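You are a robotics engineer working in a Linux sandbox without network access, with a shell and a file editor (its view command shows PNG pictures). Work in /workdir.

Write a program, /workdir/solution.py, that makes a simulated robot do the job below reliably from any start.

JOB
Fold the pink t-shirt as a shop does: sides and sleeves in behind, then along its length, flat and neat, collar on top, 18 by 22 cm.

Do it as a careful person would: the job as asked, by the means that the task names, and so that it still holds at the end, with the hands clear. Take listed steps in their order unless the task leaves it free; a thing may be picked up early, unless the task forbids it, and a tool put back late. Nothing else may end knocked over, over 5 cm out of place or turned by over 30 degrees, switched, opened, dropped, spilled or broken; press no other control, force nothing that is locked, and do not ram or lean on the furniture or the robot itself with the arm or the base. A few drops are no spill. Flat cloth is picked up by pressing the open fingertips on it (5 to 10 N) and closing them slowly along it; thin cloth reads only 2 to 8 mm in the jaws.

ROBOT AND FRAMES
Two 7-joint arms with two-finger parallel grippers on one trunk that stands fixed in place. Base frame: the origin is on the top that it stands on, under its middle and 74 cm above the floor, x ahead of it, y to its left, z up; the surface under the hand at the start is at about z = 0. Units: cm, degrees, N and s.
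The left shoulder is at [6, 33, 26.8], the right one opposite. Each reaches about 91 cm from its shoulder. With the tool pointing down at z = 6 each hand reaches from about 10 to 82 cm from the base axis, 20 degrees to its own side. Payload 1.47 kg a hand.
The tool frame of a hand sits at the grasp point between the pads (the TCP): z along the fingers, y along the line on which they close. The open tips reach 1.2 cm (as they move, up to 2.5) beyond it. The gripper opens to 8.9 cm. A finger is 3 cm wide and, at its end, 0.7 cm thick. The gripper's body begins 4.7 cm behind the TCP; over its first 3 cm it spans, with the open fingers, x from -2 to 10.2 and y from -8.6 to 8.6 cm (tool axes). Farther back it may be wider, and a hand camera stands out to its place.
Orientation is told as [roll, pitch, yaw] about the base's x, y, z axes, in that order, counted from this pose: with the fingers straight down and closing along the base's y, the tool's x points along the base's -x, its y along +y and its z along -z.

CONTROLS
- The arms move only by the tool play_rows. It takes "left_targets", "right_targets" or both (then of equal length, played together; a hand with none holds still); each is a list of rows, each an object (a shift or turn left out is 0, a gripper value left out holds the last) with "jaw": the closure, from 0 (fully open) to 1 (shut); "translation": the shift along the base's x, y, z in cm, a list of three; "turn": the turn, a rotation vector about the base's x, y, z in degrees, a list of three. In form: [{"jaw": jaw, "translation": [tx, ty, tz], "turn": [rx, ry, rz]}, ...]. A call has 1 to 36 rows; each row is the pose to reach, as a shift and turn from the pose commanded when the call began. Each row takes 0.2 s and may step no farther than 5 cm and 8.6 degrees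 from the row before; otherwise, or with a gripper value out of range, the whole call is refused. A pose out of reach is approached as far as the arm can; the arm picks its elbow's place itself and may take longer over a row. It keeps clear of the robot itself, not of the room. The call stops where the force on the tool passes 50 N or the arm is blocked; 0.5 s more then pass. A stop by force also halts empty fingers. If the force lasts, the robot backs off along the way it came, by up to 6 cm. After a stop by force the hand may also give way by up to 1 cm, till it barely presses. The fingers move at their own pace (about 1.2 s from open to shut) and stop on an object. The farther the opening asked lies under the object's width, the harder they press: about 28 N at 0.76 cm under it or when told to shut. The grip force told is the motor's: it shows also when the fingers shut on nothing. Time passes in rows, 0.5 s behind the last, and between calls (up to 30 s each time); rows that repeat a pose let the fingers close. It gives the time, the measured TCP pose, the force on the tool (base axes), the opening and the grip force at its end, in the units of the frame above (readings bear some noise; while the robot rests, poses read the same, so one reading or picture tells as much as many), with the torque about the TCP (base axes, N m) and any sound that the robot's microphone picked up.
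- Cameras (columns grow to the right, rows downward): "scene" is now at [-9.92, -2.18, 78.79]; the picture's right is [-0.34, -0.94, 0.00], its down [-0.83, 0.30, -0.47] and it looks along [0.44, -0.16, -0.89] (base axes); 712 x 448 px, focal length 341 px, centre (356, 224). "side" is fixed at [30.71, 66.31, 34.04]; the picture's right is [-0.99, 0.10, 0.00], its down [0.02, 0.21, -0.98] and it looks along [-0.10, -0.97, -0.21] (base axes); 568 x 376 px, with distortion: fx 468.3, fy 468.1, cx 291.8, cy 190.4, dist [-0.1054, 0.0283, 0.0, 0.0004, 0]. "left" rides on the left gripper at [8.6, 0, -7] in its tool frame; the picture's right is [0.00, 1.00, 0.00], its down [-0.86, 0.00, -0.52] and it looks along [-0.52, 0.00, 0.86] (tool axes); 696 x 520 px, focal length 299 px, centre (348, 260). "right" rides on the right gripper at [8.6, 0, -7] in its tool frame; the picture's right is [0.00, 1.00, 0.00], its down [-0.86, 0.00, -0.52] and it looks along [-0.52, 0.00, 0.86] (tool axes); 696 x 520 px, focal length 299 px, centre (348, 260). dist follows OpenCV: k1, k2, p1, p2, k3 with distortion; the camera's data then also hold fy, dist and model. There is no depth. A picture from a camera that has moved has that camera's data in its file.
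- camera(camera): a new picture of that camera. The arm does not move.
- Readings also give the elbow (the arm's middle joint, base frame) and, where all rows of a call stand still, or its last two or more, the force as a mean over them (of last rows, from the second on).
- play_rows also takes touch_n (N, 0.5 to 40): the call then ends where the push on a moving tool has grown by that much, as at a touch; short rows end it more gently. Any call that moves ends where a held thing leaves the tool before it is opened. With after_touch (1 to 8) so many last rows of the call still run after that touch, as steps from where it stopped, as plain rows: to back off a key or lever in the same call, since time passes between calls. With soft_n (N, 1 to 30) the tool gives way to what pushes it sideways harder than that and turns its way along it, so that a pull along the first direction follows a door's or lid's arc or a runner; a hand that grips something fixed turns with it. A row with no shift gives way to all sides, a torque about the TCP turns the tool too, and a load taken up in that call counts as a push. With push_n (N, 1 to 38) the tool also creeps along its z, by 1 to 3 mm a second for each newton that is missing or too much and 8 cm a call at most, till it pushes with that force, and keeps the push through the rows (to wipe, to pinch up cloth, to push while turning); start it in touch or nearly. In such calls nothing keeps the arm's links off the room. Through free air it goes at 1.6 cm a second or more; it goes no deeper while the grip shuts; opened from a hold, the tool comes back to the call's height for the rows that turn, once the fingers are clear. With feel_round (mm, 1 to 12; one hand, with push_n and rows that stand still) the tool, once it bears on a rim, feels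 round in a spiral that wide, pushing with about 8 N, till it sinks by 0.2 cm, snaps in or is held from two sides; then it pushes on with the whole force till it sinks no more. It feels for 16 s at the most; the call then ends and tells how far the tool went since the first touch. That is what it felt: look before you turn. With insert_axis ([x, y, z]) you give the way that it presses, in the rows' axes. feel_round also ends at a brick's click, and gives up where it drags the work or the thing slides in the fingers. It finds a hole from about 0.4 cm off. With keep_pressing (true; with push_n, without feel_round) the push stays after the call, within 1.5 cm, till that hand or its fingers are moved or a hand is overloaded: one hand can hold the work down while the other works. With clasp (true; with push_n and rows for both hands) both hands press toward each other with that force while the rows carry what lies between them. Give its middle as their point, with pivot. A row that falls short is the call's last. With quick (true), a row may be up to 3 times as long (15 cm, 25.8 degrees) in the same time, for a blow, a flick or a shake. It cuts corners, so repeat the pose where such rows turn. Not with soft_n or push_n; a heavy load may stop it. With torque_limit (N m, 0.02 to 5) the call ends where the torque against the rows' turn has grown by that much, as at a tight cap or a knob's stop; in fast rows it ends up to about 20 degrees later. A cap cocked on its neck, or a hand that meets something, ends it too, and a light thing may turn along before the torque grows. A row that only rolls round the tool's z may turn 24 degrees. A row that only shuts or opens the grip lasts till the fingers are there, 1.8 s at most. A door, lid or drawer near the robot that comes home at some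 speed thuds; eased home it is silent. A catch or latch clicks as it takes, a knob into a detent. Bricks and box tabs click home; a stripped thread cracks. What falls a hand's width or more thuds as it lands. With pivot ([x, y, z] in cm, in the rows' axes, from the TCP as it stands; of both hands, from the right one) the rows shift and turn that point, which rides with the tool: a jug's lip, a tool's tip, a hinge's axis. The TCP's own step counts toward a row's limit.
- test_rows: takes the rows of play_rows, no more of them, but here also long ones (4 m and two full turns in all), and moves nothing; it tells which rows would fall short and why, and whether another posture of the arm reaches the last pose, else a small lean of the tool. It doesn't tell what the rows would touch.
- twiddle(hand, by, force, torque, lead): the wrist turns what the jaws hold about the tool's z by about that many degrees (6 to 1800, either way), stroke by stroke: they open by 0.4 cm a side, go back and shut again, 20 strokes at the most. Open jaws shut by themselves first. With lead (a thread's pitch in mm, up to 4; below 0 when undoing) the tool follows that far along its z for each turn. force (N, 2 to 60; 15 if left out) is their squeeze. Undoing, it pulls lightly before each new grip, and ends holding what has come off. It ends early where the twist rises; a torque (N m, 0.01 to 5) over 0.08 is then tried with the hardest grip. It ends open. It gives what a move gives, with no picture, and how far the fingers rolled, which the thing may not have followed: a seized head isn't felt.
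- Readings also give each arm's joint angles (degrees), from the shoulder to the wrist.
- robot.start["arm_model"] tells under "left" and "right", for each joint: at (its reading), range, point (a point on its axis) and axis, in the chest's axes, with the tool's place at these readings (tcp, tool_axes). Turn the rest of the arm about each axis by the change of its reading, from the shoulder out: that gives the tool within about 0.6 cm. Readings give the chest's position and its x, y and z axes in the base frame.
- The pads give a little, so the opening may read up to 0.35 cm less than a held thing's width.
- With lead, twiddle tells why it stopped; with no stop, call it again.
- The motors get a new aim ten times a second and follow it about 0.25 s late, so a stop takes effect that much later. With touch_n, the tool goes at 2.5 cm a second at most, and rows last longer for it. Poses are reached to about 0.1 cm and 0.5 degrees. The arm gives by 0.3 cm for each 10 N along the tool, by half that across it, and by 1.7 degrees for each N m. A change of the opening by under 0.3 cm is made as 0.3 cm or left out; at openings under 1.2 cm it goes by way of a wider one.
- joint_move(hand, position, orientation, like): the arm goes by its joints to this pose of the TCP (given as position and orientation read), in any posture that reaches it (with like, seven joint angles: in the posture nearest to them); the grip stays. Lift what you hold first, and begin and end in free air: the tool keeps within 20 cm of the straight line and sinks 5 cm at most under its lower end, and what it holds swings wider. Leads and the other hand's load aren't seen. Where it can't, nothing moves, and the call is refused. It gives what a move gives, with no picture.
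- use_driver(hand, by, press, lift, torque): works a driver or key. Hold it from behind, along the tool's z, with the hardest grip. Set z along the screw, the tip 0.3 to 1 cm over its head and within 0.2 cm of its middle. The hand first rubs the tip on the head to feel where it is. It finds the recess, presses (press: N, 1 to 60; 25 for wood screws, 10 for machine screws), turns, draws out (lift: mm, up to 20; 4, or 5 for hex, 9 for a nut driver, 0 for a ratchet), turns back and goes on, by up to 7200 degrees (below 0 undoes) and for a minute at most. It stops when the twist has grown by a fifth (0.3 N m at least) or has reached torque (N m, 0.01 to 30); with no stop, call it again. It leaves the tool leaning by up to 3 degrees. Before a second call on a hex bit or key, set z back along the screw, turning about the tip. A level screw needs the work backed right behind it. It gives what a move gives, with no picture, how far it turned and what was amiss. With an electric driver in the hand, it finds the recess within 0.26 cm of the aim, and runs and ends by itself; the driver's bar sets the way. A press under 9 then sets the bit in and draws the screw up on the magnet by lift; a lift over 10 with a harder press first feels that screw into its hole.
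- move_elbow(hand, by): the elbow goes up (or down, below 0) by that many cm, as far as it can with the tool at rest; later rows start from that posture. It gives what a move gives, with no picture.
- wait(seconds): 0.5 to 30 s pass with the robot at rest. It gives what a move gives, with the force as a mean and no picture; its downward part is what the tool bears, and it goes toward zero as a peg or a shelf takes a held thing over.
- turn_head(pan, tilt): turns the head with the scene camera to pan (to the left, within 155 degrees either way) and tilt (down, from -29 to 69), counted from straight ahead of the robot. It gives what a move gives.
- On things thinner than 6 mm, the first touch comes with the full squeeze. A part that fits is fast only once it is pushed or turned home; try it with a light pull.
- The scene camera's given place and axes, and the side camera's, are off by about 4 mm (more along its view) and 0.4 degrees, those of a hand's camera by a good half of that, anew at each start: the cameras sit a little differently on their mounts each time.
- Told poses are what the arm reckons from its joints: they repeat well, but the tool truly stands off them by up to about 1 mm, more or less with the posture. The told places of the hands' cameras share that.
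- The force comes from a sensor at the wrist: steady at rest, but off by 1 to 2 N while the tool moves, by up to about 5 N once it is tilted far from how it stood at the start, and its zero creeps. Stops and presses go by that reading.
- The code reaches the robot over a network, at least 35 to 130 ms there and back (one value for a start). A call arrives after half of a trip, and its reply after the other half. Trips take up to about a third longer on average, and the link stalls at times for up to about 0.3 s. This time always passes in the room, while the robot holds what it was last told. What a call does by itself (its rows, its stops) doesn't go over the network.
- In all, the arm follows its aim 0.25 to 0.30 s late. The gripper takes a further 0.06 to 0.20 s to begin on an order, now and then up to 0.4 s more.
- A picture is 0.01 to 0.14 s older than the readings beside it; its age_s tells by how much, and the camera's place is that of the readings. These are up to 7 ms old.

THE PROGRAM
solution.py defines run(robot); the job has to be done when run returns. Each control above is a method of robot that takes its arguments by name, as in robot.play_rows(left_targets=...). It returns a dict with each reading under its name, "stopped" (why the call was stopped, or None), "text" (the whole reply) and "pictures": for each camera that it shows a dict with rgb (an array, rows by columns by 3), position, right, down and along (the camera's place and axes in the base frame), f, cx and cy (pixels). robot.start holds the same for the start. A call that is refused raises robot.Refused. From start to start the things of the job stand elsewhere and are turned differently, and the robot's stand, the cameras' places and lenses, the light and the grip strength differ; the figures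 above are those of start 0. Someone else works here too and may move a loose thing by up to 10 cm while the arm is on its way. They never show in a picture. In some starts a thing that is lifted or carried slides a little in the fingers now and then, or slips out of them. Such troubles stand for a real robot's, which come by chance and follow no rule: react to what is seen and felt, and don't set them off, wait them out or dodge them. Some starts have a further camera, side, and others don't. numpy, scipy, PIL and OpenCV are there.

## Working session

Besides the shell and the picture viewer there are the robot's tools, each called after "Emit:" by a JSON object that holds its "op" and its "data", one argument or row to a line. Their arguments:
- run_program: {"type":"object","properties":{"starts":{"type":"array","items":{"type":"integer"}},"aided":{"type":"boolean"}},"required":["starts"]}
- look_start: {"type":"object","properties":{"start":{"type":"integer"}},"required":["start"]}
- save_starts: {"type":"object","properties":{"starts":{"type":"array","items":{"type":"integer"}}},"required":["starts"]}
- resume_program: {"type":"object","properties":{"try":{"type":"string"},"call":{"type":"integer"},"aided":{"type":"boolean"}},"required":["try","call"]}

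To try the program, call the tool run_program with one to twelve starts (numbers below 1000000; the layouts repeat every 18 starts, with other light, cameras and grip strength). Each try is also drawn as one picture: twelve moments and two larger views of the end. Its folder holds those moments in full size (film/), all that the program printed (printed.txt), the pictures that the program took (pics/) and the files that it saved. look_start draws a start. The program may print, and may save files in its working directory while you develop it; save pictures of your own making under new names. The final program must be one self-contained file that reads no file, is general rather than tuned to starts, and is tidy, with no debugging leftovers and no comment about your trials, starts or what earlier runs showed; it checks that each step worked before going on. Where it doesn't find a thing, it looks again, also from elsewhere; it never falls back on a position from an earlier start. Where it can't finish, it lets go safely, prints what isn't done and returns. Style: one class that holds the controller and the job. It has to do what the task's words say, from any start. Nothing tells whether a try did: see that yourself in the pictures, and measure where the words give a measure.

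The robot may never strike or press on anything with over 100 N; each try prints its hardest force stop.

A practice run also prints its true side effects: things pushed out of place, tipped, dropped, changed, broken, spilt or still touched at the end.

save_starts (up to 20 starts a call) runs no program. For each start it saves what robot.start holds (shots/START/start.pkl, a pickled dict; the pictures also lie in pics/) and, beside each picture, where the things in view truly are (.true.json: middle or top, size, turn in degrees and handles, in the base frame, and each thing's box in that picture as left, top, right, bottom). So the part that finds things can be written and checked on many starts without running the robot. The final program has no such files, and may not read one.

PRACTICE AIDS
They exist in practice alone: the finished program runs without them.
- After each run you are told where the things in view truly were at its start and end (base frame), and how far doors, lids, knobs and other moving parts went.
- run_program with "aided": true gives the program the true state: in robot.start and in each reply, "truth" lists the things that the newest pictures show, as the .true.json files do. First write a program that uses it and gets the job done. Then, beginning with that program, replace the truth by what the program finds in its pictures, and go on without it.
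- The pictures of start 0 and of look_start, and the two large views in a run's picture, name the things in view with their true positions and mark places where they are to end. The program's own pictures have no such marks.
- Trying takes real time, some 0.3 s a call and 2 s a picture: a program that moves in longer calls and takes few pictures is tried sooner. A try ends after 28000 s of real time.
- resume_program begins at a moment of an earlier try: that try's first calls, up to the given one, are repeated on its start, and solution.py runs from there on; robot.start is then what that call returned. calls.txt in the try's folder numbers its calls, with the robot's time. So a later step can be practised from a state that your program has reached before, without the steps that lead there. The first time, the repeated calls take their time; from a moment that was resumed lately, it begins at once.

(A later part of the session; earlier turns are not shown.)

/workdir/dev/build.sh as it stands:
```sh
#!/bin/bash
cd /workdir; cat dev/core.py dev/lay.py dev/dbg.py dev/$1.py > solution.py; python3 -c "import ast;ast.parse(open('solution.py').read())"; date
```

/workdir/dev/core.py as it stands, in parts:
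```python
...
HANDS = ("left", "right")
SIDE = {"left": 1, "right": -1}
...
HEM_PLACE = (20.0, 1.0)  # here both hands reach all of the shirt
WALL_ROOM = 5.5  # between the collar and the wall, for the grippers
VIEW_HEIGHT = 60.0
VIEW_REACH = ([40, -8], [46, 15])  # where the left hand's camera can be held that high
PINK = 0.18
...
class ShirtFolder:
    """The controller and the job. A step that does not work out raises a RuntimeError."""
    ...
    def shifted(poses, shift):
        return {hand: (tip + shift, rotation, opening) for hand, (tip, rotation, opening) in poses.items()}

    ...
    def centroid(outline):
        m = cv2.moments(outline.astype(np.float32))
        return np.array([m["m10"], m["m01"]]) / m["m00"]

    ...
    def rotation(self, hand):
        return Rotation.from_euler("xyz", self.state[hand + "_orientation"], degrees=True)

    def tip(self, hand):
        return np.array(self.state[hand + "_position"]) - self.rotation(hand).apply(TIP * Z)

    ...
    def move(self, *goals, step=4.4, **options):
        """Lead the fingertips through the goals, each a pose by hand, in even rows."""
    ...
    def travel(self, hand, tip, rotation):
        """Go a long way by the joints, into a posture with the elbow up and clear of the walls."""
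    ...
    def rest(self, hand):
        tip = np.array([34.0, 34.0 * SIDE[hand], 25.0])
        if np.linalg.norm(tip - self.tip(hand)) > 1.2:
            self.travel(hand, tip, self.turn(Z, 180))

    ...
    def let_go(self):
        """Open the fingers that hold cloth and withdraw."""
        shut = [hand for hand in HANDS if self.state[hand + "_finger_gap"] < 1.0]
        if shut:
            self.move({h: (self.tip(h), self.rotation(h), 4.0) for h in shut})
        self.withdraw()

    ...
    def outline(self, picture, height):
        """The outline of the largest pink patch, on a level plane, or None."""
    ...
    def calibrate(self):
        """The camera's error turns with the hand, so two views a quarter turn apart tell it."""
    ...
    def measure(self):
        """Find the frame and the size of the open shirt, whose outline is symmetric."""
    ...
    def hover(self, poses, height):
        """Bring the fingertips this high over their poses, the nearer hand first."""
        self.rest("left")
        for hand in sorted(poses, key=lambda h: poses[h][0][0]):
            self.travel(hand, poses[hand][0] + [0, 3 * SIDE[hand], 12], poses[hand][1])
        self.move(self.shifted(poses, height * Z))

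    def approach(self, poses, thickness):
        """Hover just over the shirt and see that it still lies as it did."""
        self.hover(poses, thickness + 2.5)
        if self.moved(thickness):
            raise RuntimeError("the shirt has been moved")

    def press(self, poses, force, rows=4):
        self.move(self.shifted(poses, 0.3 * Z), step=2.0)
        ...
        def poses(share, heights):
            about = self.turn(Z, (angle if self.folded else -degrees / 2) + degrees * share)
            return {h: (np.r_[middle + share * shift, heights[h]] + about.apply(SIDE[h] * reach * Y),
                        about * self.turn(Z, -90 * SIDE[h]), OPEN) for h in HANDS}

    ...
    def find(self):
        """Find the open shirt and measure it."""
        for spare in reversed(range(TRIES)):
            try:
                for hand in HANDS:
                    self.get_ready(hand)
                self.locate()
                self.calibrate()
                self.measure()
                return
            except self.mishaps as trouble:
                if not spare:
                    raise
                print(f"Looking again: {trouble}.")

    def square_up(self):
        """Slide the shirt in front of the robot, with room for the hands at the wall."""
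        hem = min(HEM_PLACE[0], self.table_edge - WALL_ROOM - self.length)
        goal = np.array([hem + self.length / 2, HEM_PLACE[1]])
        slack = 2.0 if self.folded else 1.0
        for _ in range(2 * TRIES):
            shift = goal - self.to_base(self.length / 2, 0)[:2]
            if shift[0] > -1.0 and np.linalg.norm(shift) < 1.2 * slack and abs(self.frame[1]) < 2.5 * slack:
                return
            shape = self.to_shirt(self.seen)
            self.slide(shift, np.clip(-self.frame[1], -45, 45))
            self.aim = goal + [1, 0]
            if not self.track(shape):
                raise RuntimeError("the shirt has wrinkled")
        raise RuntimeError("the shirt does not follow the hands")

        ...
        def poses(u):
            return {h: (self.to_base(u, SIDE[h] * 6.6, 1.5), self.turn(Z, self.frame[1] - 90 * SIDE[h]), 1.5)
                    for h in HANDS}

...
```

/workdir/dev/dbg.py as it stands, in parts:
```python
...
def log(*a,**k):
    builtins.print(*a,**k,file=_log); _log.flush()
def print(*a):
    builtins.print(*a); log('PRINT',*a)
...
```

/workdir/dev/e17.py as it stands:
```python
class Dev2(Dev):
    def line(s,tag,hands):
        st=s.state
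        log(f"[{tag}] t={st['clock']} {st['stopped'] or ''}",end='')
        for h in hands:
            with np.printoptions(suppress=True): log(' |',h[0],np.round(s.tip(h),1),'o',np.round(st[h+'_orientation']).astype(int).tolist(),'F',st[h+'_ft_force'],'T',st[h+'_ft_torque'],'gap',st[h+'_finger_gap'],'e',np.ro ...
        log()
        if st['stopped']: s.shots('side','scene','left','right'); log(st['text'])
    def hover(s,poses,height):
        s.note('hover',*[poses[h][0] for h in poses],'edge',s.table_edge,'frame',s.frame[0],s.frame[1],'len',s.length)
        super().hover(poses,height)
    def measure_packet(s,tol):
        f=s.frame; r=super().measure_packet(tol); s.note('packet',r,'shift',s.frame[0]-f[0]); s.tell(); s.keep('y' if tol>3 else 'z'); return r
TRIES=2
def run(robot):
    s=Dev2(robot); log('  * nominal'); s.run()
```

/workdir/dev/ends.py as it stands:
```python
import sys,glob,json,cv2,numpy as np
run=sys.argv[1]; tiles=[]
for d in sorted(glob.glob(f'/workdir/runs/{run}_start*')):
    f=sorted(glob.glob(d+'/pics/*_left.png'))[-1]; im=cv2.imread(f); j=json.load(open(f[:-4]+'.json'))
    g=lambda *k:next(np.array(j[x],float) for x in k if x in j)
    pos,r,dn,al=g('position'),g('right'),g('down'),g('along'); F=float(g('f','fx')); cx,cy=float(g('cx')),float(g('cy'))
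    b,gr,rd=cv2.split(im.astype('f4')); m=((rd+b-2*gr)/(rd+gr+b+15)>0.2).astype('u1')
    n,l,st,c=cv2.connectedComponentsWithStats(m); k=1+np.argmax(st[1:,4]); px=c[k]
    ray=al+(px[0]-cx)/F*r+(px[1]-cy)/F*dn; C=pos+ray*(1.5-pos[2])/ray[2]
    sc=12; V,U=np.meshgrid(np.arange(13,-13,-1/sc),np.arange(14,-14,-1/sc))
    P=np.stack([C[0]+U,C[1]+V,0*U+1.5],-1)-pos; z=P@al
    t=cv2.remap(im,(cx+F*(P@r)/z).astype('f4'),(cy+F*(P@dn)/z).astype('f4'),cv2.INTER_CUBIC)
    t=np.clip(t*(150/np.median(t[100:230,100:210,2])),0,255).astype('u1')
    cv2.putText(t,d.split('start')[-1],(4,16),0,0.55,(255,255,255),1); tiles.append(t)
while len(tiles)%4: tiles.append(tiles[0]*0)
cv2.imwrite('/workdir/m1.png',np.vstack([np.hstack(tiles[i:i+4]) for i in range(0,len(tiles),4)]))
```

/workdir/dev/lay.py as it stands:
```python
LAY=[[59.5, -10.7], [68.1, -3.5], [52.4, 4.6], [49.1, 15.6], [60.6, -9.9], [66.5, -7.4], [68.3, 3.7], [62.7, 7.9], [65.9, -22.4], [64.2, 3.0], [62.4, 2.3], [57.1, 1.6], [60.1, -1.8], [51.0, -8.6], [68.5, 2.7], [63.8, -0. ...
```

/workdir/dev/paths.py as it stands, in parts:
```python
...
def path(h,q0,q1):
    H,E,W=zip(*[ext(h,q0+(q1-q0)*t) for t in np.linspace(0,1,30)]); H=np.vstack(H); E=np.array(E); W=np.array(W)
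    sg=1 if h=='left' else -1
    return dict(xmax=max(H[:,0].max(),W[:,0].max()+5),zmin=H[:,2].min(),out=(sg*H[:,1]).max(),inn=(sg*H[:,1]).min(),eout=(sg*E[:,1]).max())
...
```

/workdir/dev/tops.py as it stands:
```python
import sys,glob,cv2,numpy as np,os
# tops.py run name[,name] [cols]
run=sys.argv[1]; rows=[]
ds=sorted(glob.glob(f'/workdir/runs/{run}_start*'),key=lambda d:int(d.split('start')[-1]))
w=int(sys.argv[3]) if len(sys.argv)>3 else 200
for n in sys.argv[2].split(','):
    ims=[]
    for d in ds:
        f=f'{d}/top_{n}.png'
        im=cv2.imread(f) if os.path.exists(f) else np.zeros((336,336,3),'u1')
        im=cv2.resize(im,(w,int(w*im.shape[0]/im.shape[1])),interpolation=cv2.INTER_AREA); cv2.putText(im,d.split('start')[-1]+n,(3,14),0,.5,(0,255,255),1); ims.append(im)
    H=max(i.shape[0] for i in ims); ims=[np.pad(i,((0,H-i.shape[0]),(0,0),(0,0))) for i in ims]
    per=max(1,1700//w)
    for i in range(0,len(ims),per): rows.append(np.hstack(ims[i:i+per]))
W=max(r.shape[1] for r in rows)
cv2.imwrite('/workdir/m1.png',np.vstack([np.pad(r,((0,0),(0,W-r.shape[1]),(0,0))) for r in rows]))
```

Emit:
{"op": "resume_program", "data": {
  "try": "runs/040_start6033",
  "call": 66
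}}

```text
start 6033: the program ran to its end; ended at 119 s after 9 calls; force stops 0; side effects: none; picture: runs/043_start6033/film.png
truly, at the start (base frame, cm): pink t-shirt middle [30.7, 7.2, 0.2], its own corners (two of the hem, then the upper outer ends) [[16.6, -17.6, 0.2], [2.7, 12.6, 0.2], [30.5, 34.9, 0.3], [51.6, -11.0, 0.2]], the middle of its top edge [49.1, 15.6, 0.2], 100% lying open
truly, at the end (base frame, cm): pink t-shirt middle [37.2, 0.8, 0.7], its own corners (two of the hem, then the upper outer ends) [[15.0, -2.2, 2.1], [14.7, 3.2, 1.7], [47.6, -6.0, 1.4], [48.2, 7.0, 1.5]], the middle of its top edge [57.5, 0.9, 0.2], 51% lying open
start None
   left [57.09 10.01 12.55] [-5.1, -1.7, -55.1] F [-7.8, 0.6, 3.3] T [0.16, -0.74, 0.42] 8.88
   right [56.43 -9.46 12.43] [6.0, -1.3, 54.4] F [-0.1, -0.1, 0.0] T [0.02, -0.01, -0.01] 3.15
closed None
   left [57.15 10.15 12.37] [-6.0, -1.3, -55.8] F [-0.4, -0.1, 0.2] T [0.03, -0.06, 0.01] 3.4
   right [56.43 -9.46 12.42] [6.0, -1.3, 54.4] F [-0.1, -0.1, 0.0] T [0.02, -0.02, 0.0] 3.47
down None
   left [57.05  6.94  5.07] [-5.3, -1.7, -54.9] F [-0.2, 0.0, 0.1] T [0.0, -0.04, 0.01] 3.4
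   right [56.41 -6.4   4.82] [6.0, -1.2, 54.4] F [-0.2, 0.0, -0.1] T [0.01, -0.02, -0.01] 3.47
forward 0 None
   left [57.63  7.06  5.08] [-4.9, -2.0, -55.4] F [-0.4, -0.2, 0.1] T [0.03, -0.06, 0.01] 3.4
   right [56.9  -6.5   5.01] [6.0, -1.3, 54.4] F [-0.2, -0.1, 0.1] T [0.03, -0.03, 0.0] 3.47
forward 1 None
   left [58.08  7.01  5.  ] [-5.0, -1.3, -54.8] F [-0.4, 0.1, -0.2] T [-0.01, -0.05, 0.01] 3.4
   right [57.51 -6.46  4.95] [6.0, -1.3, 54.4] F [-0.2, -0.1, -0.2] T [0.03, -0.04, -0.02] 3.47
forward 2 None
   left [58.56  6.93  5.03] [-5.3, -1.7, -55.4] F [-0.3, -0.2, -0.3] T [0.02, -0.04, 0.01] 3.4
   right [57.88 -6.48  4.9 ] [6.0, -1.3, 54.3] F [-0.1, -0.1, 0.0] T [0.02, -0.01, -0.02] 3.47
forward 3 stopped in row 1 (left hand): the force on the tool changed by as much as was asked; the commanded pose now lies on the row's line, as far along as the tool got
   left [58.76  7.01  5.1 ] [-5.0, -1.9, -55.0] F [-0.7, 0.2, 0.2] T [0.0, -0.05, 0.04] 3.4
   right [58.12 -6.44  4.94] [6.0, -1.3, 54.4] F [0.0, 0.0, 0.0] T [0.02, 0.01, 0.0] 3.47
```

```bash
cd /workdir; python3 - <<'EOF'
import glob,re,collections,numpy as np
d=collections.defaultdict(list)
for f in sorted(glob.glob('runs/*/log.txt')):
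    run=int(f.split('/')[1][:3]); st=int(re.search(r'start(\d+)',f).group(1))
    t=open(f).read()
    m=re.search(r'\* open \[.*?\] (\S+) (\S+) (\S+) bias \[.*?\] edge (\S+)',t)
    if m and run>=20:
        try: d[st%18].append((float(m.group(4)),float(m.group(3))))
        except ValueError: pass
for k in sorted(d):
    a=np.array(d[k]); print(k,len(a),'edge',a[:,0].min(),np.median(a[:,0]).round(1),a[:,0].max(),'len',a[:,1].min(),a[:,1].max(),'hem',np.round(np.minimum(20,a[:,0]-5.5-a[:,1]).min(),1))
EOF
python3 - <<'EOF'
import sys,json,cv2,numpy as np,glob
sys.path.insert(0,'/workdir/dev')
import core
class R: 
    Refused=ValueError; start={}
def load(f):
    j=json.load(open(f[:-4]+'.json')); p=dict(j); p['rgb']=cv2.imread(f)[:,:,::-1].copy()
    for k in ('position','right','down','along'): p[k]=np.asarray(p[k],float)
    return p
for d in ('040_start6033','041_start6033','039_start6015','039_start6014','039_start6023','040_start6032','040_start6025'):
    fs=sorted(glob.glob(f'/workdir/runs/{d}/pics/*_left.png'))[1:3]
    s=core.ShirtFolder(R)
    a,b=load(fs[0]),load(fs[1])
    s.aim=b['position'][:2]
    it=iter([(a,s.outline(a,.3)),(b,s.outline(b,.3))])
    s.overhead=lambda *x: next(it)
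    s.calibrate(); s.measure(); print(d,s.table_edge,s.length,s.bias)
EOF
```

```text
0 6 edge 69.29 69.4 69.6 len 44.35 44.94 hem 19.0
1 6 edge 75.77 76.0 76.63 len 44.66 45.14 hem 20.0
2 16 edge 64.54 64.7 65.04 len 44.69 45.2 hem 14.1
3 9 edge 64.36 64.6 64.92 len 44.68 45.47 hem 13.8
4 10 edge 69.48 70.0 71.36 len 44.53 45.07 hem 18.9
5 8 edge 75.83 76.1 76.6 len 44.53 45.11 hem 20.0
6 13 edge 75.58 76.3 76.95 len 44.65 45.17 hem 20.0
7 8 edge 72.22 73.1 73.72 len 44.53 45.28 hem 20.0
8 10 edge 75.79 76.3 76.51 len 44.09 45.06 hem 20.0
9 8 edge 72.89 73.8 74.43 len 44.65 45.4 hem 20.0
10 6 edge 71.38 72.1 73.02 len 44.46 45.16 hem 20.0
11 7 edge 64.36 64.7 64.92 len 44.6 45.17 hem 14.1
12 4 edge 70.07 70.1 70.64 len 44.63 45.03 hem 19.5
13 7 edge 69.59 69.6 69.98 len 44.49 45.2 hem 19.0
14 5 edge 75.9 76.1 76.22 len 44.6 44.86 hem 20.0
15 5 edge 73.42 74.1 74.33 len 44.59 44.95 hem 20.0
16 4 edge 69.38 69.5 69.54 len 44.59 44.64 hem 19.3
17 4 edge 75.61 76.3 76.57 len 44.55 44.96 hem 20.0
040_start6033 64.83219612287282 45.4896318487687 [0.18959266 0.31985855]
041_start6033 64.8856077319139 45.46550784202954 [0.23161889 0.31494998]
039_start6015 64.79909602417638 44.85568864244316 [ 0.63022506 -0.1925603 ]
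039_start6014 64.9436154009521 44.973860290860955 [-0.14399728  0.39765981]
039_start6023 64.35292999830858 44.4692043267882 [-0.12218628  0.04901493]
040_start6032 64.81358432771283 45.22047088207113 [0.26589818 0.21675696]
040_start6025 69.61337494790729 44.84388099057979 [0.20357826 0.38706769]
```

```bash
cd /workdir; python3 - <<'EOF'
p='dev/core.py'; t=open(p).read()
old='''        """Bring the fingertips this high over their poses, the nearer hand first."""
        self.rest("left")
        for hand in sorted(poses, key=lambda h: poses[h][0][0]):
            self.travel(hand, poses[hand][0] + [0, 3 * SIDE[hand], 12], poses[hand][1])
        self.move(self.shifted(poses, height * Z))
'''
new='''        """Bring the fingertips this high over their poses, the nearer hand first.

        Open fingers are wide, so their opening is set beforehand, and they come near the wall only slowly.
        """
        self.rest("left")
        self.move({h: (self.tip(h), self.rotation(h), opening) for h, (_, _, opening) in poses.items()})
        for hand in sorted(poses, key=lambda h: poses[h][0][0]):
            (x, y, z), rotation, _ = poses[hand]
            self.travel(hand, np.array([min(x, self.table_edge - 11), y + 3 * SIDE[hand], z + 12]), rotation)
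        self.move(self.shifted(poses, height * Z), touch_n=10)
        if self.state["stopped"]:
            raise RuntimeError("a hand touched something on its way down")
'''
assert old in t; t=t.replace(old,new)
old='''        hem = min(HEM_PLACE[0], self.table_edge - WALL_ROOM - self.length)
'''
new='''        hem = np.clip(self.table_edge - WALL_ROOM - self.length, MAST_ROOM, HEM_PLACE[0])
'''
assert old in t; t=t.replace(old,new)
old='''WALL_ROOM = 5.5  # between the collar and the wall, for the grippers
'''
new='''WALL_ROOM = 5.5  # between the collar and the wall, for the grippers
MAST_ROOM = 12.0  # between the hem and the robot's axis
'''
assert old in t; t=t.replace(old,new)
old='''                if not spare:
                    raise
                self.let_go()
'''
new='''                if not spare:
                    raise
                if self.state["stopped"] and max(self.tip(hand)[0] for hand in HANDS) > self.table_edge - 10:
                    self.table_edge -= 1.5  # the wall is nearer than it looked
                self.let_go()
'''
assert old in t; t=t.replace(old,new)
open(p,'w').write(t)
EOF
sed -i 's/^TRIES=2$//' dev/e17.py; bash dev/build.sh e17
```

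```text
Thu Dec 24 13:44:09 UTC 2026
```

View /workdir/runs/041_start6033/top_z.png

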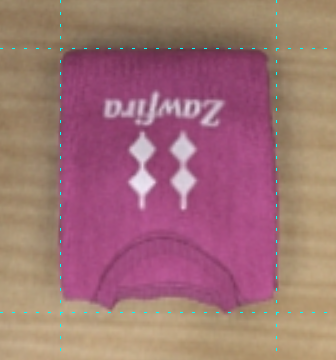

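Emit:
{"op": "run_program", "data": {
  "starts": [6033,6015,6014,6023,7004,7005,7013,7022,7023,7031,7041,7059]
}}

```text
start 6033: the program ran to its end; ended at 199 s after 114 calls; force stops 0; side effects: none; picture: runs/044_start6033/film.png
truly, at the start (base frame, cm): pink t-shirt middle [30.7, 7.2, 0.2], its own corners (two of the hem, then the upper outer ends) [[16.6, -17.6, 0.2], [2.7, 12.6, 0.2], [30.5, 34.9, 0.3], [51.6, -11.0, 0.2]], the middle of its top edge [49.1, 15.6, 0.2], 100% lying open
truly, at the end (base frame, cm): pink t-shirt middle [25.0, 0.7, 1.2], its own corners (two of the hem, then the upper outer ends) [[14.7, -2.9, 1.2], [15.4, 3.3, 1.6], [22.1, -5.3, 1.6], [24.8, 4.2, 0.8]], the middle of its top edge [14.2, 1.2, 0.7], 26% lying open
The packet measures 18.7 by 22.2 cm and fills 92% of that rectangle.
The shirt is folded.

start 6015: the program ran to its end; ended at 201 s after 114 calls; force stops 0; side effects: none; picture: runs/044_start6015/film.png
truly, at the start (base frame, cm): pink t-shirt middle [30.7, 7.2, 0.2], its own corners (two of the hem, then the upper outer ends) [[16.6, -17.6, 0.2], [2.7, 12.6, 0.2], [30.5, 34.9, 0.3], [51.6, -11.0, 0.2]], the middle of its top edge [49.1, 15.6, 0.2], 100% lying open
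truly, at the end (base frame, cm): pink t-shirt middle [24.3, 1.3, 1.2], its own corners (two of the hem, then the upper outer ends) [[13.5, -0.7, 1.3], [13.7, 3.1, 1.7], [21.9, -4.5, 1.4], [23.0, 6.0, 0.9]], the middle of its top edge [13.8, 1.2, 1.6], 26% lying open
The packet measures 18.4 by 21.6 cm and fills 92% of that rectangle.
The shirt is folded.

start 6014: the program ran to its end; ended at 206 s after 114 calls; force stops 0; side effects: none; picture: runs/044_start6014/film.png
truly, at the start (base frame, cm): pink t-shirt middle [33.1, -1.6, 0.2], its own corners (two of the hem, then the upper outer ends) [[16.1, -24.5, 0.2], [6.0, 7.2, 0.2], [36.4, 25.9, 0.3], [51.7, -22.2, 0.3]], the middle of its top edge [52.4, 4.6, 0.2], 100% lying open
truly, at the end (base frame, cm): pink t-shirt middle [24.1, 1.1, 1.2], its own corners (two of the hem, then the upper outer ends) [[12.9, -1.1, 1.0], [13.2, 3.1, 1.8], [21.8, -5.2, 1.5], [24.3, 3.0, 0.7]], the middle of its top edge [14.1, 1.2, 1.2], 26% lying open
The packet measures 19.0 by 21.4 cm and fills 94% of that rectangle.
The shirt is folded.

start 6023: the program ran to its end; ended at 204 s after 114 calls; force stops 0; side effects: none; picture: runs/044_start6023/film.png
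truly, at the start (base frame, cm): pink t-shirt middle [37.1, -1.7, 0.2], its own corners (two of the hem, then the upper outer ends) [[16.9, -21.9, 0.2], [11.6, 11.0, 0.2], [44.4, 25.1, 0.3], [52.5, -24.7, 0.3]], the middle of its top edge [57.1, 1.6, 0.2], 100% lying open
truly, at the end (base frame, cm): pink t-shirt middle [23.3, 0.8, 1.3], its own corners (two of the hem, then the upper outer ends) [[13.4, -2.1, 1.0], [13.2, 2.8, 1.7], [20.3, -5.3, 1.5], [23.3, 3.0, 0.8]], the middle of its top edge [12.6, 0.9, 1.1], 26% lying open
The packet measures 18.5 by 21.6 cm and fills 90% of that rectangle.
The shirt is folded.

start 7004: the program ran to its end; ended at 198 s after 114 calls; force stops 0; side effects: none; picture: runs/044_start7004/film.png
truly, at the start (base frame, cm): pink t-shirt middle [33.1, -1.6, 0.2], its own corners (two of the hem, then the upper outer ends) [[16.1, -24.5, 0.2], [6.0, 7.2, 0.2], [36.4, 25.9, 0.3], [51.7, -22.2, 0.3]], the middle of its top edge [52.4, 4.6, 0.2], 100% lying open
truly, at the end (base frame, cm): pink t-shirt middle [24.7, 0.7, 1.2], its own corners (two of the hem, then the upper outer ends) [[14.0, -0.8, 1.9], [14.6, 2.8, 1.6], [21.8, -5.2, 1.5], [23.4, 5.4, 0.9]], the middle of its top edge [14.2, 0.4, 2.0], 26% lying open
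The packet measures 18.4 by 21.8 cm and fills 93% of that rectangle.
The shirt is folded.

start 7005: the program ran to its end; ended at 204 s after 114 calls; force stops 0; side effects: none; picture: runs/044_start7005/film.png
truly, at the start (base frame, cm): pink t-shirt middle [30.7, 7.2, 0.2], its own corners (two of the hem, then the upper outer ends) [[16.6, -17.6, 0.2], [2.7, 12.6, 0.2], [30.5, 34.9, 0.3], [51.6, -11.0, 0.2]], the middle of its top edge [49.1, 15.6, 0.2], 100% lying open
truly, at the end (base frame, cm): pink t-shirt middle [24.2, 0.9, 1.2], its own corners (two of the hem, then the upper outer ends) [[13.5, -1.6, 1.0], [14.1, 2.5, 1.7], [21.8, -5.3, 1.6], [25.4, 2.4, 1.5]], the middle of its top edge [13.5, 0.7, 1.4], 25% lying open
The packet measures 18.1 by 21.8 cm and fills 92% of that rectangle.
The shirt is folded.

start 7013: the program ran to its end; ended at 199 s after 114 calls; force stops 0; side effects: none; picture: runs/044_start7013/film.png
truly, at the start (base frame, cm): pink t-shirt middle [37.1, -1.7, 0.2], its own corners (two of the hem, then the upper outer ends) [[16.9, -21.9, 0.2], [11.6, 11.0, 0.2], [44.4, 25.1, 0.3], [52.5, -24.7, 0.3]], the middle of its top edge [57.1, 1.6, 0.2], 100% lying open
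truly, at the end (base frame, cm): pink t-shirt middle [24.6, 0.4, 1.2], its own corners (two of the hem, then the upper outer ends) [[13.6, -1.0, 1.5], [14.2, 2.6, 1.7], [21.8, -5.8, 1.5], [24.0, 5.1, 0.9]], the middle of its top edge [14.0, 0.1, 1.6], 25% lying open
The packet measures 18.5 by 21.6 cm and fills 93% of that rectangle.
The shirt is folded.

start 7022: the program ran to its end; ended at 197 s after 114 calls; force stops 0; side effects: none; picture: runs/044_start7022/film.png
truly, at the start (base frame, cm): pink t-shirt middle [33.1, -1.6, 0.2], its own corners (two of the hem, then the upper outer ends) [[16.1, -24.5, 0.2], [6.0, 7.2, 0.2], [36.4, 25.9, 0.3], [51.7, -22.2, 0.3]], the middle of its top edge [52.4, 4.6, 0.2], 100% lying open
truly, at the end (base frame, cm): pink t-shirt middle [24.5, 0.8, 1.2], its own corners (two of the hem, then the upper outer ends) [[14.1, -0.6, 1.9], [14.8, 3.0, 1.7], [21.5, -5.3, 1.8], [24.3, 4.4, 0.8]], the middle of its top edge [13.9, 0.6, 2.1], 26% lying open
The packet measures 18.9 by 21.7 cm and fills 92% of that rectangle.
The shirt is folded.

start 7023: the program ran to its end; ended at 210 s after 116 calls; force stops 0; side effects: none; picture: runs/044_start7023/film.png
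truly, at the start (base frame, cm): pink t-shirt middle [30.7, 7.2, 0.2], its own corners (two of the hem, then the upper outer ends) [[16.6, -17.6, 0.2], [2.7, 12.6, 0.2], [30.5, 34.9, 0.3], [51.6, -11.0, 0.2]], the middle of its top edge [49.1, 15.6, 0.2], 100% lying open
truly, at the end (base frame, cm): pink t-shirt middle [24.3, 1.3, 1.2], its own corners (two of the hem, then the upper outer ends) [[13.0, -1.5, 1.8], [12.7, 3.0, 1.9], [22.2, -4.6, 1.6], [26.7, 1.9, 1.4]], the middle of its top edge [14.5, 1.5, 1.5], 27% lying open
The packet measures 18.3 by 21.8 cm and fills 95% of that rectangle.
The shirt is folded.

start 7031: the program ran to its end; ended at 201 s after 114 calls; force stops 0; side effects: none; picture: runs/044_start7031/film.png
truly, at the start (base frame, cm): pink t-shirt middle [37.1, -1.7, 0.2], its own corners (two of the hem, then the upper outer ends) [[16.9, -21.9, 0.2], [11.6, 11.0, 0.2], [44.4, 25.1, 0.3], [52.5, -24.7, 0.3]], the middle of its top edge [57.1, 1.6, 0.2], 100% lying open
truly, at the end (base frame, cm): pink t-shirt middle [24.8, 0.9, 1.3], its own corners (two of the hem, then the upper outer ends) [[14.7, -1.1, 1.8], [15.4, 3.2, 1.5], [21.6, -4.8, 1.6], [26.4, 2.5, 1.7]], the middle of its top edge [14.1, 0.3, 1.5], 26% lying open
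The packet measures 18.5 by 22.1 cm and fills 91% of that rectangle.
The shirt is folded.

start 7041: the program ran to its end; ended at 213 s after 114 calls; force stops 0; side effects: none; picture: runs/044_start7041/film.png
truly, at the start (base frame, cm): pink t-shirt middle [30.7, 7.2, 0.2], its own corners (two of the hem, then the upper outer ends) [[16.6, -17.6, 0.2], [2.7, 12.6, 0.2], [30.5, 34.9, 0.3], [51.6, -11.0, 0.2]], the middle of its top edge [49.1, 15.6, 0.2], 100% lying open
truly, at the end (base frame, cm): pink t-shirt middle [24.5, 1.2, 1.2], its own corners (two of the hem, then the upper outer ends) [[13.2, -1.6, 1.2], [14.0, 2.7, 1.7], [21.9, -4.8, 1.6], [26.0, 3.3, 0.7]], the middle of its top edge [15.2, 1.5, 1.5], 26% lying open
The packet measures 18.6 by 21.6 cm and fills 93% of that rectangle.
The shirt is folded.

start 7059: the program ran to its end; ended at 207 s after 114 calls; force stops 0; side effects: none; picture: runs/044_start7059/film.png
truly, at the start (base frame, cm): pink t-shirt middle [30.7, 7.2, 0.2], its own corners (two of the hem, then the upper outer ends) [[16.6, -17.6, 0.2], [2.7, 12.6, 0.2], [30.5, 34.9, 0.3], [51.6, -11.0, 0.2]], the middle of its top edge [49.1, 15.6, 0.2], 100% lying open
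truly, at the end (base frame, cm): pink t-shirt middle [24.4, 1.0, 1.2], its own corners (two of the hem, then the upper outer ends) [[14.3, -2.5, 1.5], [13.8, 4.0, 1.7], [21.4, -4.8, 1.7], [25.7, 1.9, 1.1]], the middle of its top edge [13.6, 1.9, 1.2], 27% lying open
The packet measures 18.9 by 22.0 cm and fills 91% of that rectangle.
The shirt is folded.
```

```bash
cd /workdir; for d in runs/044_*; do echo $d $(grep -E "\* hover" $d/log.txt | sed -n 4p | cut -c10-140); grep -E "stopped" $d/log.txt | cut -c1-200; done; python3 - <<'EOF'
import glob,re
for d in sorted(glob.glob('/workdir/runs/044_*')):
    mx=0;w=''
    for l in open(d+'/log.txt'):
        if l.startswith(('[travel]','[hover]')):
            for m in re.finditer(r'F \[(.*?)\]',l):
                f=[float(x) for x in m.group(1).split(',')]
                n=sum(x*x for x in f)**.5
                if n>mx: mx=n;w=l[:60]
    print(d[-4:],round(mx,1),w)
EOF
python3 dev/tops.py 044 z 260; ls -la m*.png
```

```text
runs/044_start6014 [56.8 7.7 0.4] [56.3 -6.1 0.4] edge 64.94 frame [14.3 0.9] 0.6 len 44.97
runs/044_start6015 [56.5 7.7 0.4] [56.3 -5.8 0.4] edge 64.82 frame [14.2 1. ] 0.57 len 44.86
runs/044_start6023 [55.9 7.4 0.4] [55.2 -6. 0.4] edge 64.32 frame [14.3 0.8] 0.63 len 44.47
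runs/044_start6033 [56.8 7.5 0.4] [56.3 -6.3 0.4] edge 64.92 frame [13.9 0.8] 0.77 len 45.45
runs/044_start7004 [56. 7.8 0.4] [56. -5.7 0.4] edge 64.44 frame [13.8 0.9] 0.53 len 44.87
runs/044_start7005 [55.9 7.6 0.4] [55.5 -6. 0.4] edge 64.33 frame [14. 0.8] 1.42 len 44.57
runs/044_start7013 [56.2 7.9 0.4] [56.4 -5.5 0.4] edge 64.66 frame [14.1 0.4] 1.48 len 44.84
runs/044_start7022 [56.1 8.2 0.4] [56.1 -5.4 0.4] edge 64.6 frame [13.8 1.1] 0.99 len 45.03
runs/044_start7023 [56.3 7.7 0.4] [56. -6. 0.4] edge 64.74 frame [14. 1.3] 0.07 len 44.93
runs/044_start7031 [56.1 8. 0.4] [56.1 -5.4 0.4] edge 64.63 frame [14.1 0.9] 1.55 len 44.79
runs/044_start7041 [56.4 7.7 0.4] [56.2 -5.8 0.4] edge 64.6 frame [14. 0.9] 1.14 len 44.97
runs/044_start7059 [56.2 7.6 0.4] [55.6 -6.4 0.4] edge 64.39 frame [14. 1.2] -1.08 len 44.74
6014 1.3 [travel] t=201.8  | l [32.4  0.9 48.4] o [0, 17, 180] F [-0.
6015 0.6 [hover] t=29.1  | l [27.5 18.5  2.1] o [0, 0, -77] F [0.3, -
6023 0.8 [travel] t=164.3  | l [22.3 10.4 13.5] o [0, 0, -89] F [0.5,
6033 1.6 [travel] t=14.3  | l [34.5  7.2 48.4] o [0, 17, 180] F [1.4,
7004 0.6 [travel] t=106.7  | r [ 33.9 -34.1  25. ] o [0, 0, 180] F [-
7005 1.6 [travel] t=155.7  | l [32.1  1.1 48.4] o [0, 17, -180] F [-0
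7013 0.5 [travel] t=115.9  | l [34. 34. 25.] o [0, 0, -180] F [0.2, 0
7022 0.7 [travel] t=196.8  | l [34.  34.  24.9] o [0, 0, -180] F [0.1
7023 0.8 [travel] t=204.1  | l [34.1 34.1 25.1] o [0, 0, 180] F [0.3,
7031 1.2 [travel] t=10.6  | l [40.   3.6 48.5] o [0, 17, 90] F [0.7, 
7041 0.7 [travel] t=206.7  | l [34.  34.1 25. ] o [0, 0, -180] F [-0.
7059 0.8 [travel] t=92.5  | r [ 45.7 -23.9  12.2] o [0, 0, 150] F [-0
-rw-r--r-- 1 agent agent 2120588 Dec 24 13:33 m0.png
-rw-r--r-- 1 agent agent  986678 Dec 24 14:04 m1.png
-rw-r--r-- 1 agent agent  615613 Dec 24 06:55 ma.png
```

View /workdir/m1.png

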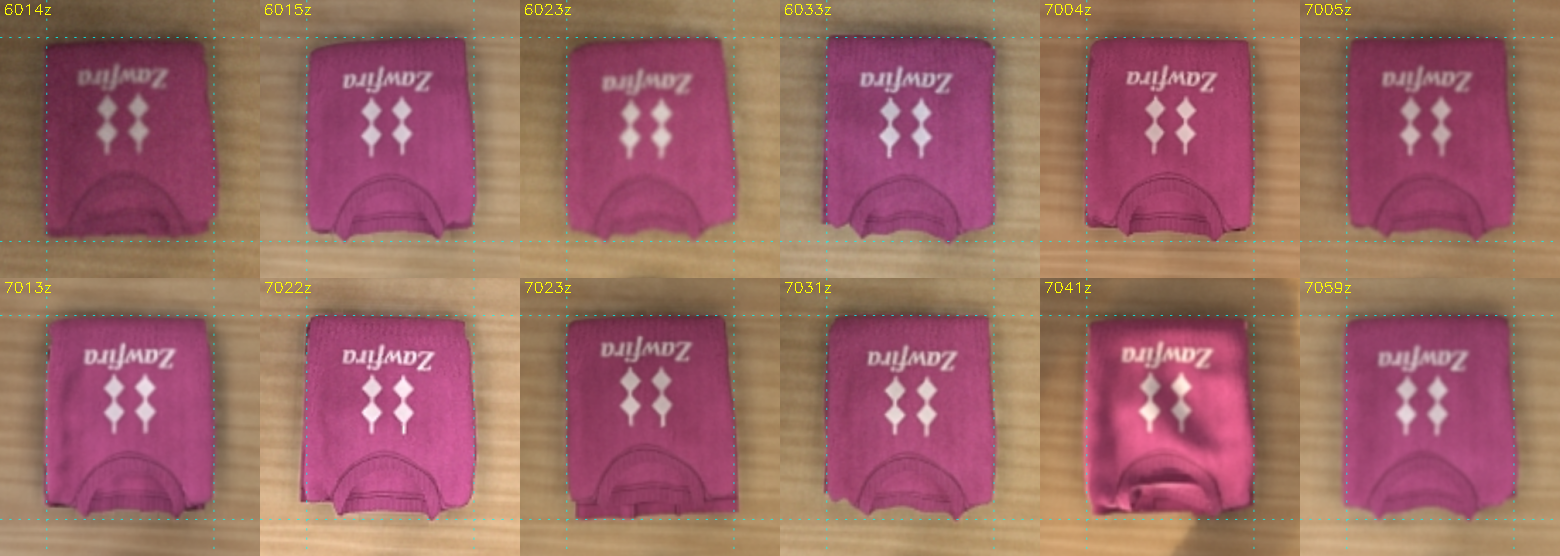

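```bash
cd /workdir; cat dev/e17.py > dev/e18.py; cat >> dev/e18.py <<'EOF'
class Dev3(Dev2):
    def find_table_edge(s,p):
        super().find_table_edge(p)
        add={2:2.5,3:3.0,11:3.5}
        k=int(np.argmin(np.abs(np.array([33.1,30.7,37.1])-s.centroid(s.seen)[0])))
        s.table_edge+=[2.5,3.0,3.5][k]
def run(robot):
    s=Dev3(robot); log('  * wall error'); s.run()
EOF
bash dev/build.sh e18
```

```text
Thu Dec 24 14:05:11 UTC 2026
```

Emit:
{"op": "run_program", "data": {
  "starts": [7004,7005,7013]
}}

```text
start 7004: the program ran to its end; ended at 252 s after 147 calls; force stops 0; side effects: none; picture: runs/045_start7004/film.png
truly, at the start (base frame, cm): pink t-shirt middle [33.1, -1.6, 0.2], its own corners (two of the hem, then the upper outer ends) [[16.1, -24.5, 0.2], [6.0, 7.2, 0.2], [36.4, 25.9, 0.3], [51.7, -22.2, 0.3]], the middle of its top edge [52.4, 4.6, 0.2], 100% lying open
truly, at the end (base frame, cm): pink t-shirt middle [26.5, 0.6, 1.2], its own corners (two of the hem, then the upper outer ends) [[15.3, -2.0, 1.6], [16.0, 2.5, 1.7], [24.2, -5.1, 1.3], [26.4, 3.9, 0.9]], the middle of its top edge [16.3, 1.0, 1.3], 26% lying open
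Trying again: a hand touched something on its way down.
The packet measures 18.7 by 21.7 cm and fills 92% of that rectangle.
The shirt is folded.

start 7005: the program ran to its end; ended at 260 s after 147 calls; force stops 0; side effects: none; picture: runs/045_start7005/film.png
truly, at the start (base frame, cm): pink t-shirt middle [30.7, 7.2, 0.2], its own corners (two of the hem, then the upper outer ends) [[16.6, -17.6, 0.2], [2.7, 12.6, 0.2], [30.5, 34.9, 0.3], [51.6, -11.0, 0.2]], the middle of its top edge [49.1, 15.6, 0.2], 100% lying open
truly, at the end (base frame, cm): pink t-shirt middle [26.5, 0.8, 1.2], its own corners (two of the hem, then the upper outer ends) [[16.5, -3.1, 1.1], [16.6, 2.9, 1.6], [23.5, -5.2, 1.5], [24.3, 5.1, 0.9]], the middle of its top edge [15.9, 1.3, 1.0], 26% lying open
Trying again: a hand touched something on its way down.
The packet measures 18.6 by 21.7 cm and fills 92% of that rectangle.
The shirt is folded.

start 7013: the program ran to its end; ended at 255 s after 147 calls; force stops 0; side effects: none; picture: runs/045_start7013/film.png
truly, at the start (base frame, cm): pink t-shirt middle [37.1, -1.7, 0.2], its own corners (two of the hem, then the upper outer ends) [[16.9, -21.9, 0.2], [11.6, 11.0, 0.2], [44.4, 25.1, 0.3], [52.5, -24.7, 0.3]], the middle of its top edge [57.1, 1.6, 0.2], 100% lying open
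truly, at the end (base frame, cm): pink t-shirt middle [28.0, 0.7, 1.2], its own corners (two of the hem, then the upper outer ends) [[16.7, -2.0, 1.8], [17.3, 3.2, 1.8], [25.1, -5.2, 1.4], [26.2, 5.4, 0.9]], the middle of its top edge [18.0, 0.9, 1.3], 26% lying open
Trying again: a hand fell short (stopped in row 2 (left hand): the force on the tool changed by as much as was asked; the commanded pose now lies on the row's line, as far along as the tool got).
The packet measures 18.7 by 21.5 cm and fills 94% of that rectangle.
The shirt is folded.
```

```bash
cd /workdir; cp dev/core.py dev/core_046.py; cp dev/core.py solution.py; python3 -m pyflakes solution.py 2>/dev/null; python3 -c "import ast;ast.parse(open('solution.py').read())"; awk 'length>120' solution.py | wc -l; diff dev/core_040.py solution.py
```

```text
0
32a33
> MAST_ROOM = 12.0  # between the hem and the robot's axis
416c417,420
<         """Bring the fingertips this high over their poses, the nearer hand first."""
---
>         """Bring the fingertips this high over their poses, the nearer hand first.
> 
>         Open fingers are wide, so their opening is set beforehand, and they come near the wall only slowly.
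>         """
417a422
>         self.move({h: (self.tip(h), self.rotation(h), opening) for h, (_, _, opening) in poses.items()})
419,420c424,428
<             self.travel(hand, poses[hand][0] + [0, 3 * SIDE[hand], 12], poses[hand][1])
<         self.move(self.shifted(poses, height * Z))
---
>             (x, y, z), rotation, _ = poses[hand]
>             self.travel(hand, np.array([min(x, self.table_edge - 11), y + 3 * SIDE[hand], z + 12]), rotation)
>         self.move(self.shifted(poses, height * Z), touch_n=10)
>         if self.state["stopped"]:
>             raise RuntimeError("a hand touched something on its way down")
521c529
<         hem = min(HEM_PLACE[0], self.table_edge - WALL_ROOM - self.length)
---
>         hem = np.clip(self.table_edge - WALL_ROOM - self.length, MAST_ROOM, HEM_PLACE[0])
662a671,672
>                 if self.state["stopped"] and max(self.tip(hand)[0] for hand in HANDS) > self.table_edge - 10:
>                     self.table_edge -= 1.5  # the wall is nearer than it looked
```

Emit:
{"op": "run_program", "data": {
  "starts": [8010,8011,8012,8013,8014,8015,8016,8017,8018,8019,8020,8021]
}}

```text
start 8010: the program ran to its end; ended at 198 s after 113 calls; force stops 0; side effects: none; picture: runs/046_start8010/film.png
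truly, at the start (base frame, cm): pink t-shirt middle [39.4, -8.0, 0.2], its own corners (two of the hem, then the upper outer ends) [[14.2, -21.4, 0.2], [18.7, 11.6, 0.2], [54.2, 15.5, 0.3], [47.4, -34.5, 0.3]], the middle of its top edge [59.5, -10.7, 0.2], 100% lying open
truly, at the end (base frame, cm): pink t-shirt middle [29.9, 1.6, 1.2], its own corners (two of the hem, then the upper outer ends) [[19.8, -1.7, 1.2], [19.4, 4.1, 1.5], [27.2, -4.8, 1.4], [29.9, 7.7, 0.9]], the middle of its top edge [19.3, 1.1, 0.8], 26% lying open
The packet measures 17.7 by 21.5 cm and fills 93% of that rectangle.
The shirt is folded.

start 8011: the program ran to its end; ended at 200 s after 113 calls; force stops 0; side effects: none; picture: runs/046_start8011/film.png
truly, at the start (base frame, cm): pink t-shirt middle [47.9, -2.0, 0.2], its own corners (two of the hem, then the upper outer ends) [[23.6, -17.0, 0.2], [26.0, 16.2, 0.2], [61.2, 22.3, 0.3], [57.6, -28.0, 0.3]], the middle of its top edge [68.1, -3.5, 0.2], 100% lying open
truly, at the end (base frame, cm): pink t-shirt middle [30.3, 0.7, 1.2], its own corners (two of the hem, then the upper outer ends) [[19.7, -2.5, 1.6], [20.1, 2.6, 1.5], [27.5, -5.0, 1.6], [27.9, 5.1, 0.9]], the middle of its top edge [19.8, 0.4, 1.4], 26% lying open
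The packet measures 18.8 by 21.8 cm and fills 91% of that rectangle.
The shirt is folded.

start 8012: the program ran to its end; ended at 195 s after 113 calls; force stops 0; side effects: none; picture: runs/046_start8012/film.png
truly, at the start (base frame, cm): pink t-shirt middle [33.1, -1.6, 0.2], its own corners (two of the hem, then the upper outer ends) [[16.1, -24.5, 0.2], [6.0, 7.2, 0.2], [36.4, 25.9, 0.3], [51.7, -22.2, 0.3]], the middle of its top edge [52.4, 4.6, 0.2], 100% lying open
truly, at the end (base frame, cm): pink t-shirt middle [24.9, 1.1, 1.2], its own corners (two of the hem, then the upper outer ends) [[14.5, -1.5, 1.7], [14.6, 2.5, 1.5], [22.7, -4.9, 1.7], [26.2, 2.4, 1.6]], the middle of its top edge [14.4, 1.5, 1.4], 25% lying open
The packet measures 18.3 by 21.3 cm and fills 93% of that rectangle.
The shirt is folded.

start 8013: the program ran to its end; ended at 212 s after 115 calls; force stops 0; side effects: none; picture: runs/046_start8013/film.png
truly, at the start (base frame, cm): pink t-shirt middle [30.7, 7.2, 0.2], its own corners (two of the hem, then the upper outer ends) [[16.6, -17.6, 0.2], [2.7, 12.6, 0.2], [30.5, 34.9, 0.3], [51.6, -11.0, 0.2]], the middle of its top edge [49.1, 15.6, 0.2], 100% lying open
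truly, at the end (base frame, cm): pink t-shirt middle [23.6, 1.7, 1.2], its own corners (two of the hem, then the upper outer ends) [[13.1, -1.7, 1.5], [12.2, 3.7, 1.8], [22.0, -4.4, 1.4], [25.2, 3.3, 1.7]], the middle of its top edge [14.6, 1.5, 0.6], 26% lying open
The packet measures 17.9 by 21.0 cm and fills 95% of that rectangle.
The shirt is folded.

start 8014: the program ran to its end; ended at 204 s after 113 calls; force stops 0; side effects: none; picture: runs/046_start8014/film.png
truly, at the start (base frame, cm): pink t-shirt middle [40.7, -6.0, 0.2], its own corners (two of the hem, then the upper outer ends) [[14.8, -17.9, 0.2], [21.1, 14.7, 0.2], [56.8, 16.6, 0.3], [47.2, -33.0, 0.3]], the middle of its top edge [60.6, -9.9, 0.2], 100% lying open
truly, at the end (base frame, cm): pink t-shirt middle [30.4, 0.7, 1.1], its own corners (two of the hem, then the upper outer ends) [[20.1, -2.9, 1.0], [20.6, 3.4, 1.4], [26.9, -5.3, 1.4], [28.7, 4.8, 1.0]], the middle of its top edge [19.6, 1.6, 0.9], 26% lying open
The packet measures 18.7 by 21.9 cm and fills 93% of that rectangle.
The shirt is folded.

start 8015: the program ran to its end; ended at 202 s after 113 calls; force stops 0; side effects: none; picture: runs/046_start8015/film.png
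truly, at the start (base frame, cm): pink t-shirt middle [47.1, -1.7, 0.2], its own corners (two of the hem, then the upper outer ends) [[20.2, -11.1, 0.2], [29.6, 20.9, 0.2], [65.3, 19.3, 0.3], [50.9, -29.1, 0.3]], the middle of its top edge [66.5, -7.4, 0.2], 100% lying open
truly, at the end (base frame, cm): pink t-shirt middle [29.4, 1.5, 1.2], its own corners (two of the hem, then the upper outer ends) [[19.4, -0.7, 1.8], [19.4, 2.9, 1.7], [27.1, -4.4, 1.9], [29.7, 4.8, 0.9]], the middle of its top edge [18.4, 1.3, 1.7], 26% lying open
The packet measures 18.6 by 22.0 cm and fills 93% of that rectangle.
The shirt is folded.

start 8016: the program ran to its end; ended at 205 s after 113 calls; force stops 0; side effects: none; picture: runs/046_start8016/film.png
truly, at the start (base frame, cm): pink t-shirt middle [48.2, 0.9, 0.2], its own corners (two of the hem, then the upper outer ends) [[27.6, -18.8, 0.2], [23.0, 14.2, 0.2], [56.1, 27.5, 0.3], [63.0, -22.5, 0.3]], the middle of its top edge [68.3, 3.7, 0.2], 100% lying open
truly, at the end (base frame, cm): pink t-shirt middle [31.3, 0.6, 1.2], its own corners (two of the hem, then the upper outer ends) [[20.6, -2.8, 1.6], [21.1, 2.6, 1.7], [27.9, -5.2, 1.7], [32.7, 2.6, 1.3]], the middle of its top edge [20.8, 0.2, 1.7], 26% lying open
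The packet measures 18.7 by 21.8 cm and fills 91% of that rectangle.
The shirt is folded.

start 8017: the program ran to its end; ended at 192 s after 113 calls; force stops 0; side effects: none; picture: runs/046_start8017/film.png
truly, at the start (base frame, cm): pink t-shirt middle [43.1, 2.9, 0.2], its own corners (two of the hem, then the upper outer ends) [[24.8, -19.0, 0.2], [16.5, 13.2, 0.2], [47.9, 30.1, 0.3], [60.5, -18.7, 0.3]], the middle of its top edge [62.7, 7.9, 0.2], 100% lying open
truly, at the end (base frame, cm): pink t-shirt middle [30.5, 1.2, 1.3], its own corners (two of the hem, then the upper outer ends) [[20.3, -1.6, 1.0], [20.0, 2.7, 1.2], [28.5, -5.2, 1.5], [28.6, 5.8, 0.9]], the middle of its top edge [19.7, 1.2, 1.1], 25% lying open
The packet measures 18.5 by 22.2 cm and fills 93% of that rectangle.
The shirt is folded.

start 8018: the program ran to its end; ended at 204 s after 113 calls; force stops 0; side effects: none; picture: runs/046_start8018/film.png
truly, at the start (base frame, cm): pink t-shirt middle [46.9, -15.5, 0.2], its own corners (two of the hem, then the upper outer ends) [[19.4, -23.3, 0.2], [30.8, 8.0, 0.2], [66.3, 4.3, 0.3], [49.0, -43.1, 0.4]], the middle of its top edge [65.9, -22.4, 0.2], 100% lying open
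truly, at the end (base frame, cm): pink t-shirt middle [29.0, 0.0, 1.2], its own corners (two of the hem, then the upper outer ends) [[18.2, -1.5, 0.8], [19.1, 3.0, 1.6], [25.4, -6.1, 1.7], [27.7, 4.7, 0.9]], the middle of its top edge [18.3, 0.4, 1.0], 26% lying open
The packet measures 18.3 by 22.2 cm and fills 92% of that rectangle.
The shirt is folded.

start 8019: the program ran to its end; ended at 200 s after 113 calls; force stops 0; side effects: none; picture: runs/046_start8019/film.png
truly, at the start (base frame, cm): pink t-shirt middle [44.4, -1.5, 0.2], its own corners (two of the hem, then the upper outer ends) [[25.5, -22.8, 0.2], [18.1, 9.7, 0.2], [50.1, 25.7, 0.3], [61.1, -23.6, 0.3]], the middle of its top edge [64.2, 3.0, 0.2], 100% lying open
truly, at the end (base frame, cm): pink t-shirt middle [30.5, 0.7, 1.2], its own corners (two of the hem, then the upper outer ends) [[19.7, -2.0, 1.6], [20.4, 2.8, 1.6], [27.4, -5.6, 1.7], [31.7, 3.0, 1.4]], the middle of its top edge [20.1, 0.4, 1.6], 26% lying open
The packet measures 18.6 by 21.7 cm and fills 91% of that rectangle.
The shirt is folded.

start 8020: the program ran to its end; ended at 198 s after 113 calls; force stops 0; side effects: none; picture: runs/046_start8020/film.png
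truly, at the start (base frame, cm): pink t-shirt middle [42.1, 2.0, 0.2], its own corners (two of the hem, then the upper outer ends) [[19.2, -14.9, 0.2], [18.8, 18.4, 0.2], [53.3, 27.4, 0.3], [53.8, -23.0, 0.2]], the middle of its top edge [62.4, 2.3, 0.2], 100% lying open
truly, at the end (base frame, cm): pink t-shirt middle [29.4, 1.1, 1.2], its own corners (two of the hem, then the upper outer ends) [[18.6, -1.6, 1.7], [19.4, 2.7, 1.6], [26.7, -4.9, 1.6], [30.5, 2.8, 1.1]], the middle of its top edge [18.9, 0.5, 1.4], 26% lying open
The packet measures 18.7 by 21.8 cm and fills 92% of that rectangle.
The shirt is folded.

start 8021: the program ran to its end; ended at 193 s after 113 calls; force stops 0; side effects: none; picture: runs/046_start8021/film.png
truly, at the start (base frame, cm): pink t-shirt middle [37.1, -1.7, 0.2], its own corners (two of the hem, then the upper outer ends) [[16.9, -21.9, 0.2], [11.6, 11.0, 0.2], [44.4, 25.1, 0.3], [52.5, -24.7, 0.3]], the middle of its top edge [57.1, 1.6, 0.2], 100% lying open
truly, at the end (base frame, cm): pink t-shirt middle [24.5, 0.6, 1.2], its own corners (two of the hem, then the upper outer ends) [[13.6, -1.7, 1.1], [14.5, 2.7, 1.7], [21.5, -5.4, 1.5], [25.0, 2.5, 0.7]], the middle of its top edge [14.0, 0.2, 1.3], 25% lying open
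The packet measures 18.8 by 21.5 cm and fills 92% of that rectangle.
The shirt is folded.
```

```bash
cd /workdir; python3 dev/ends.py 046
```

```text
(no output)
```

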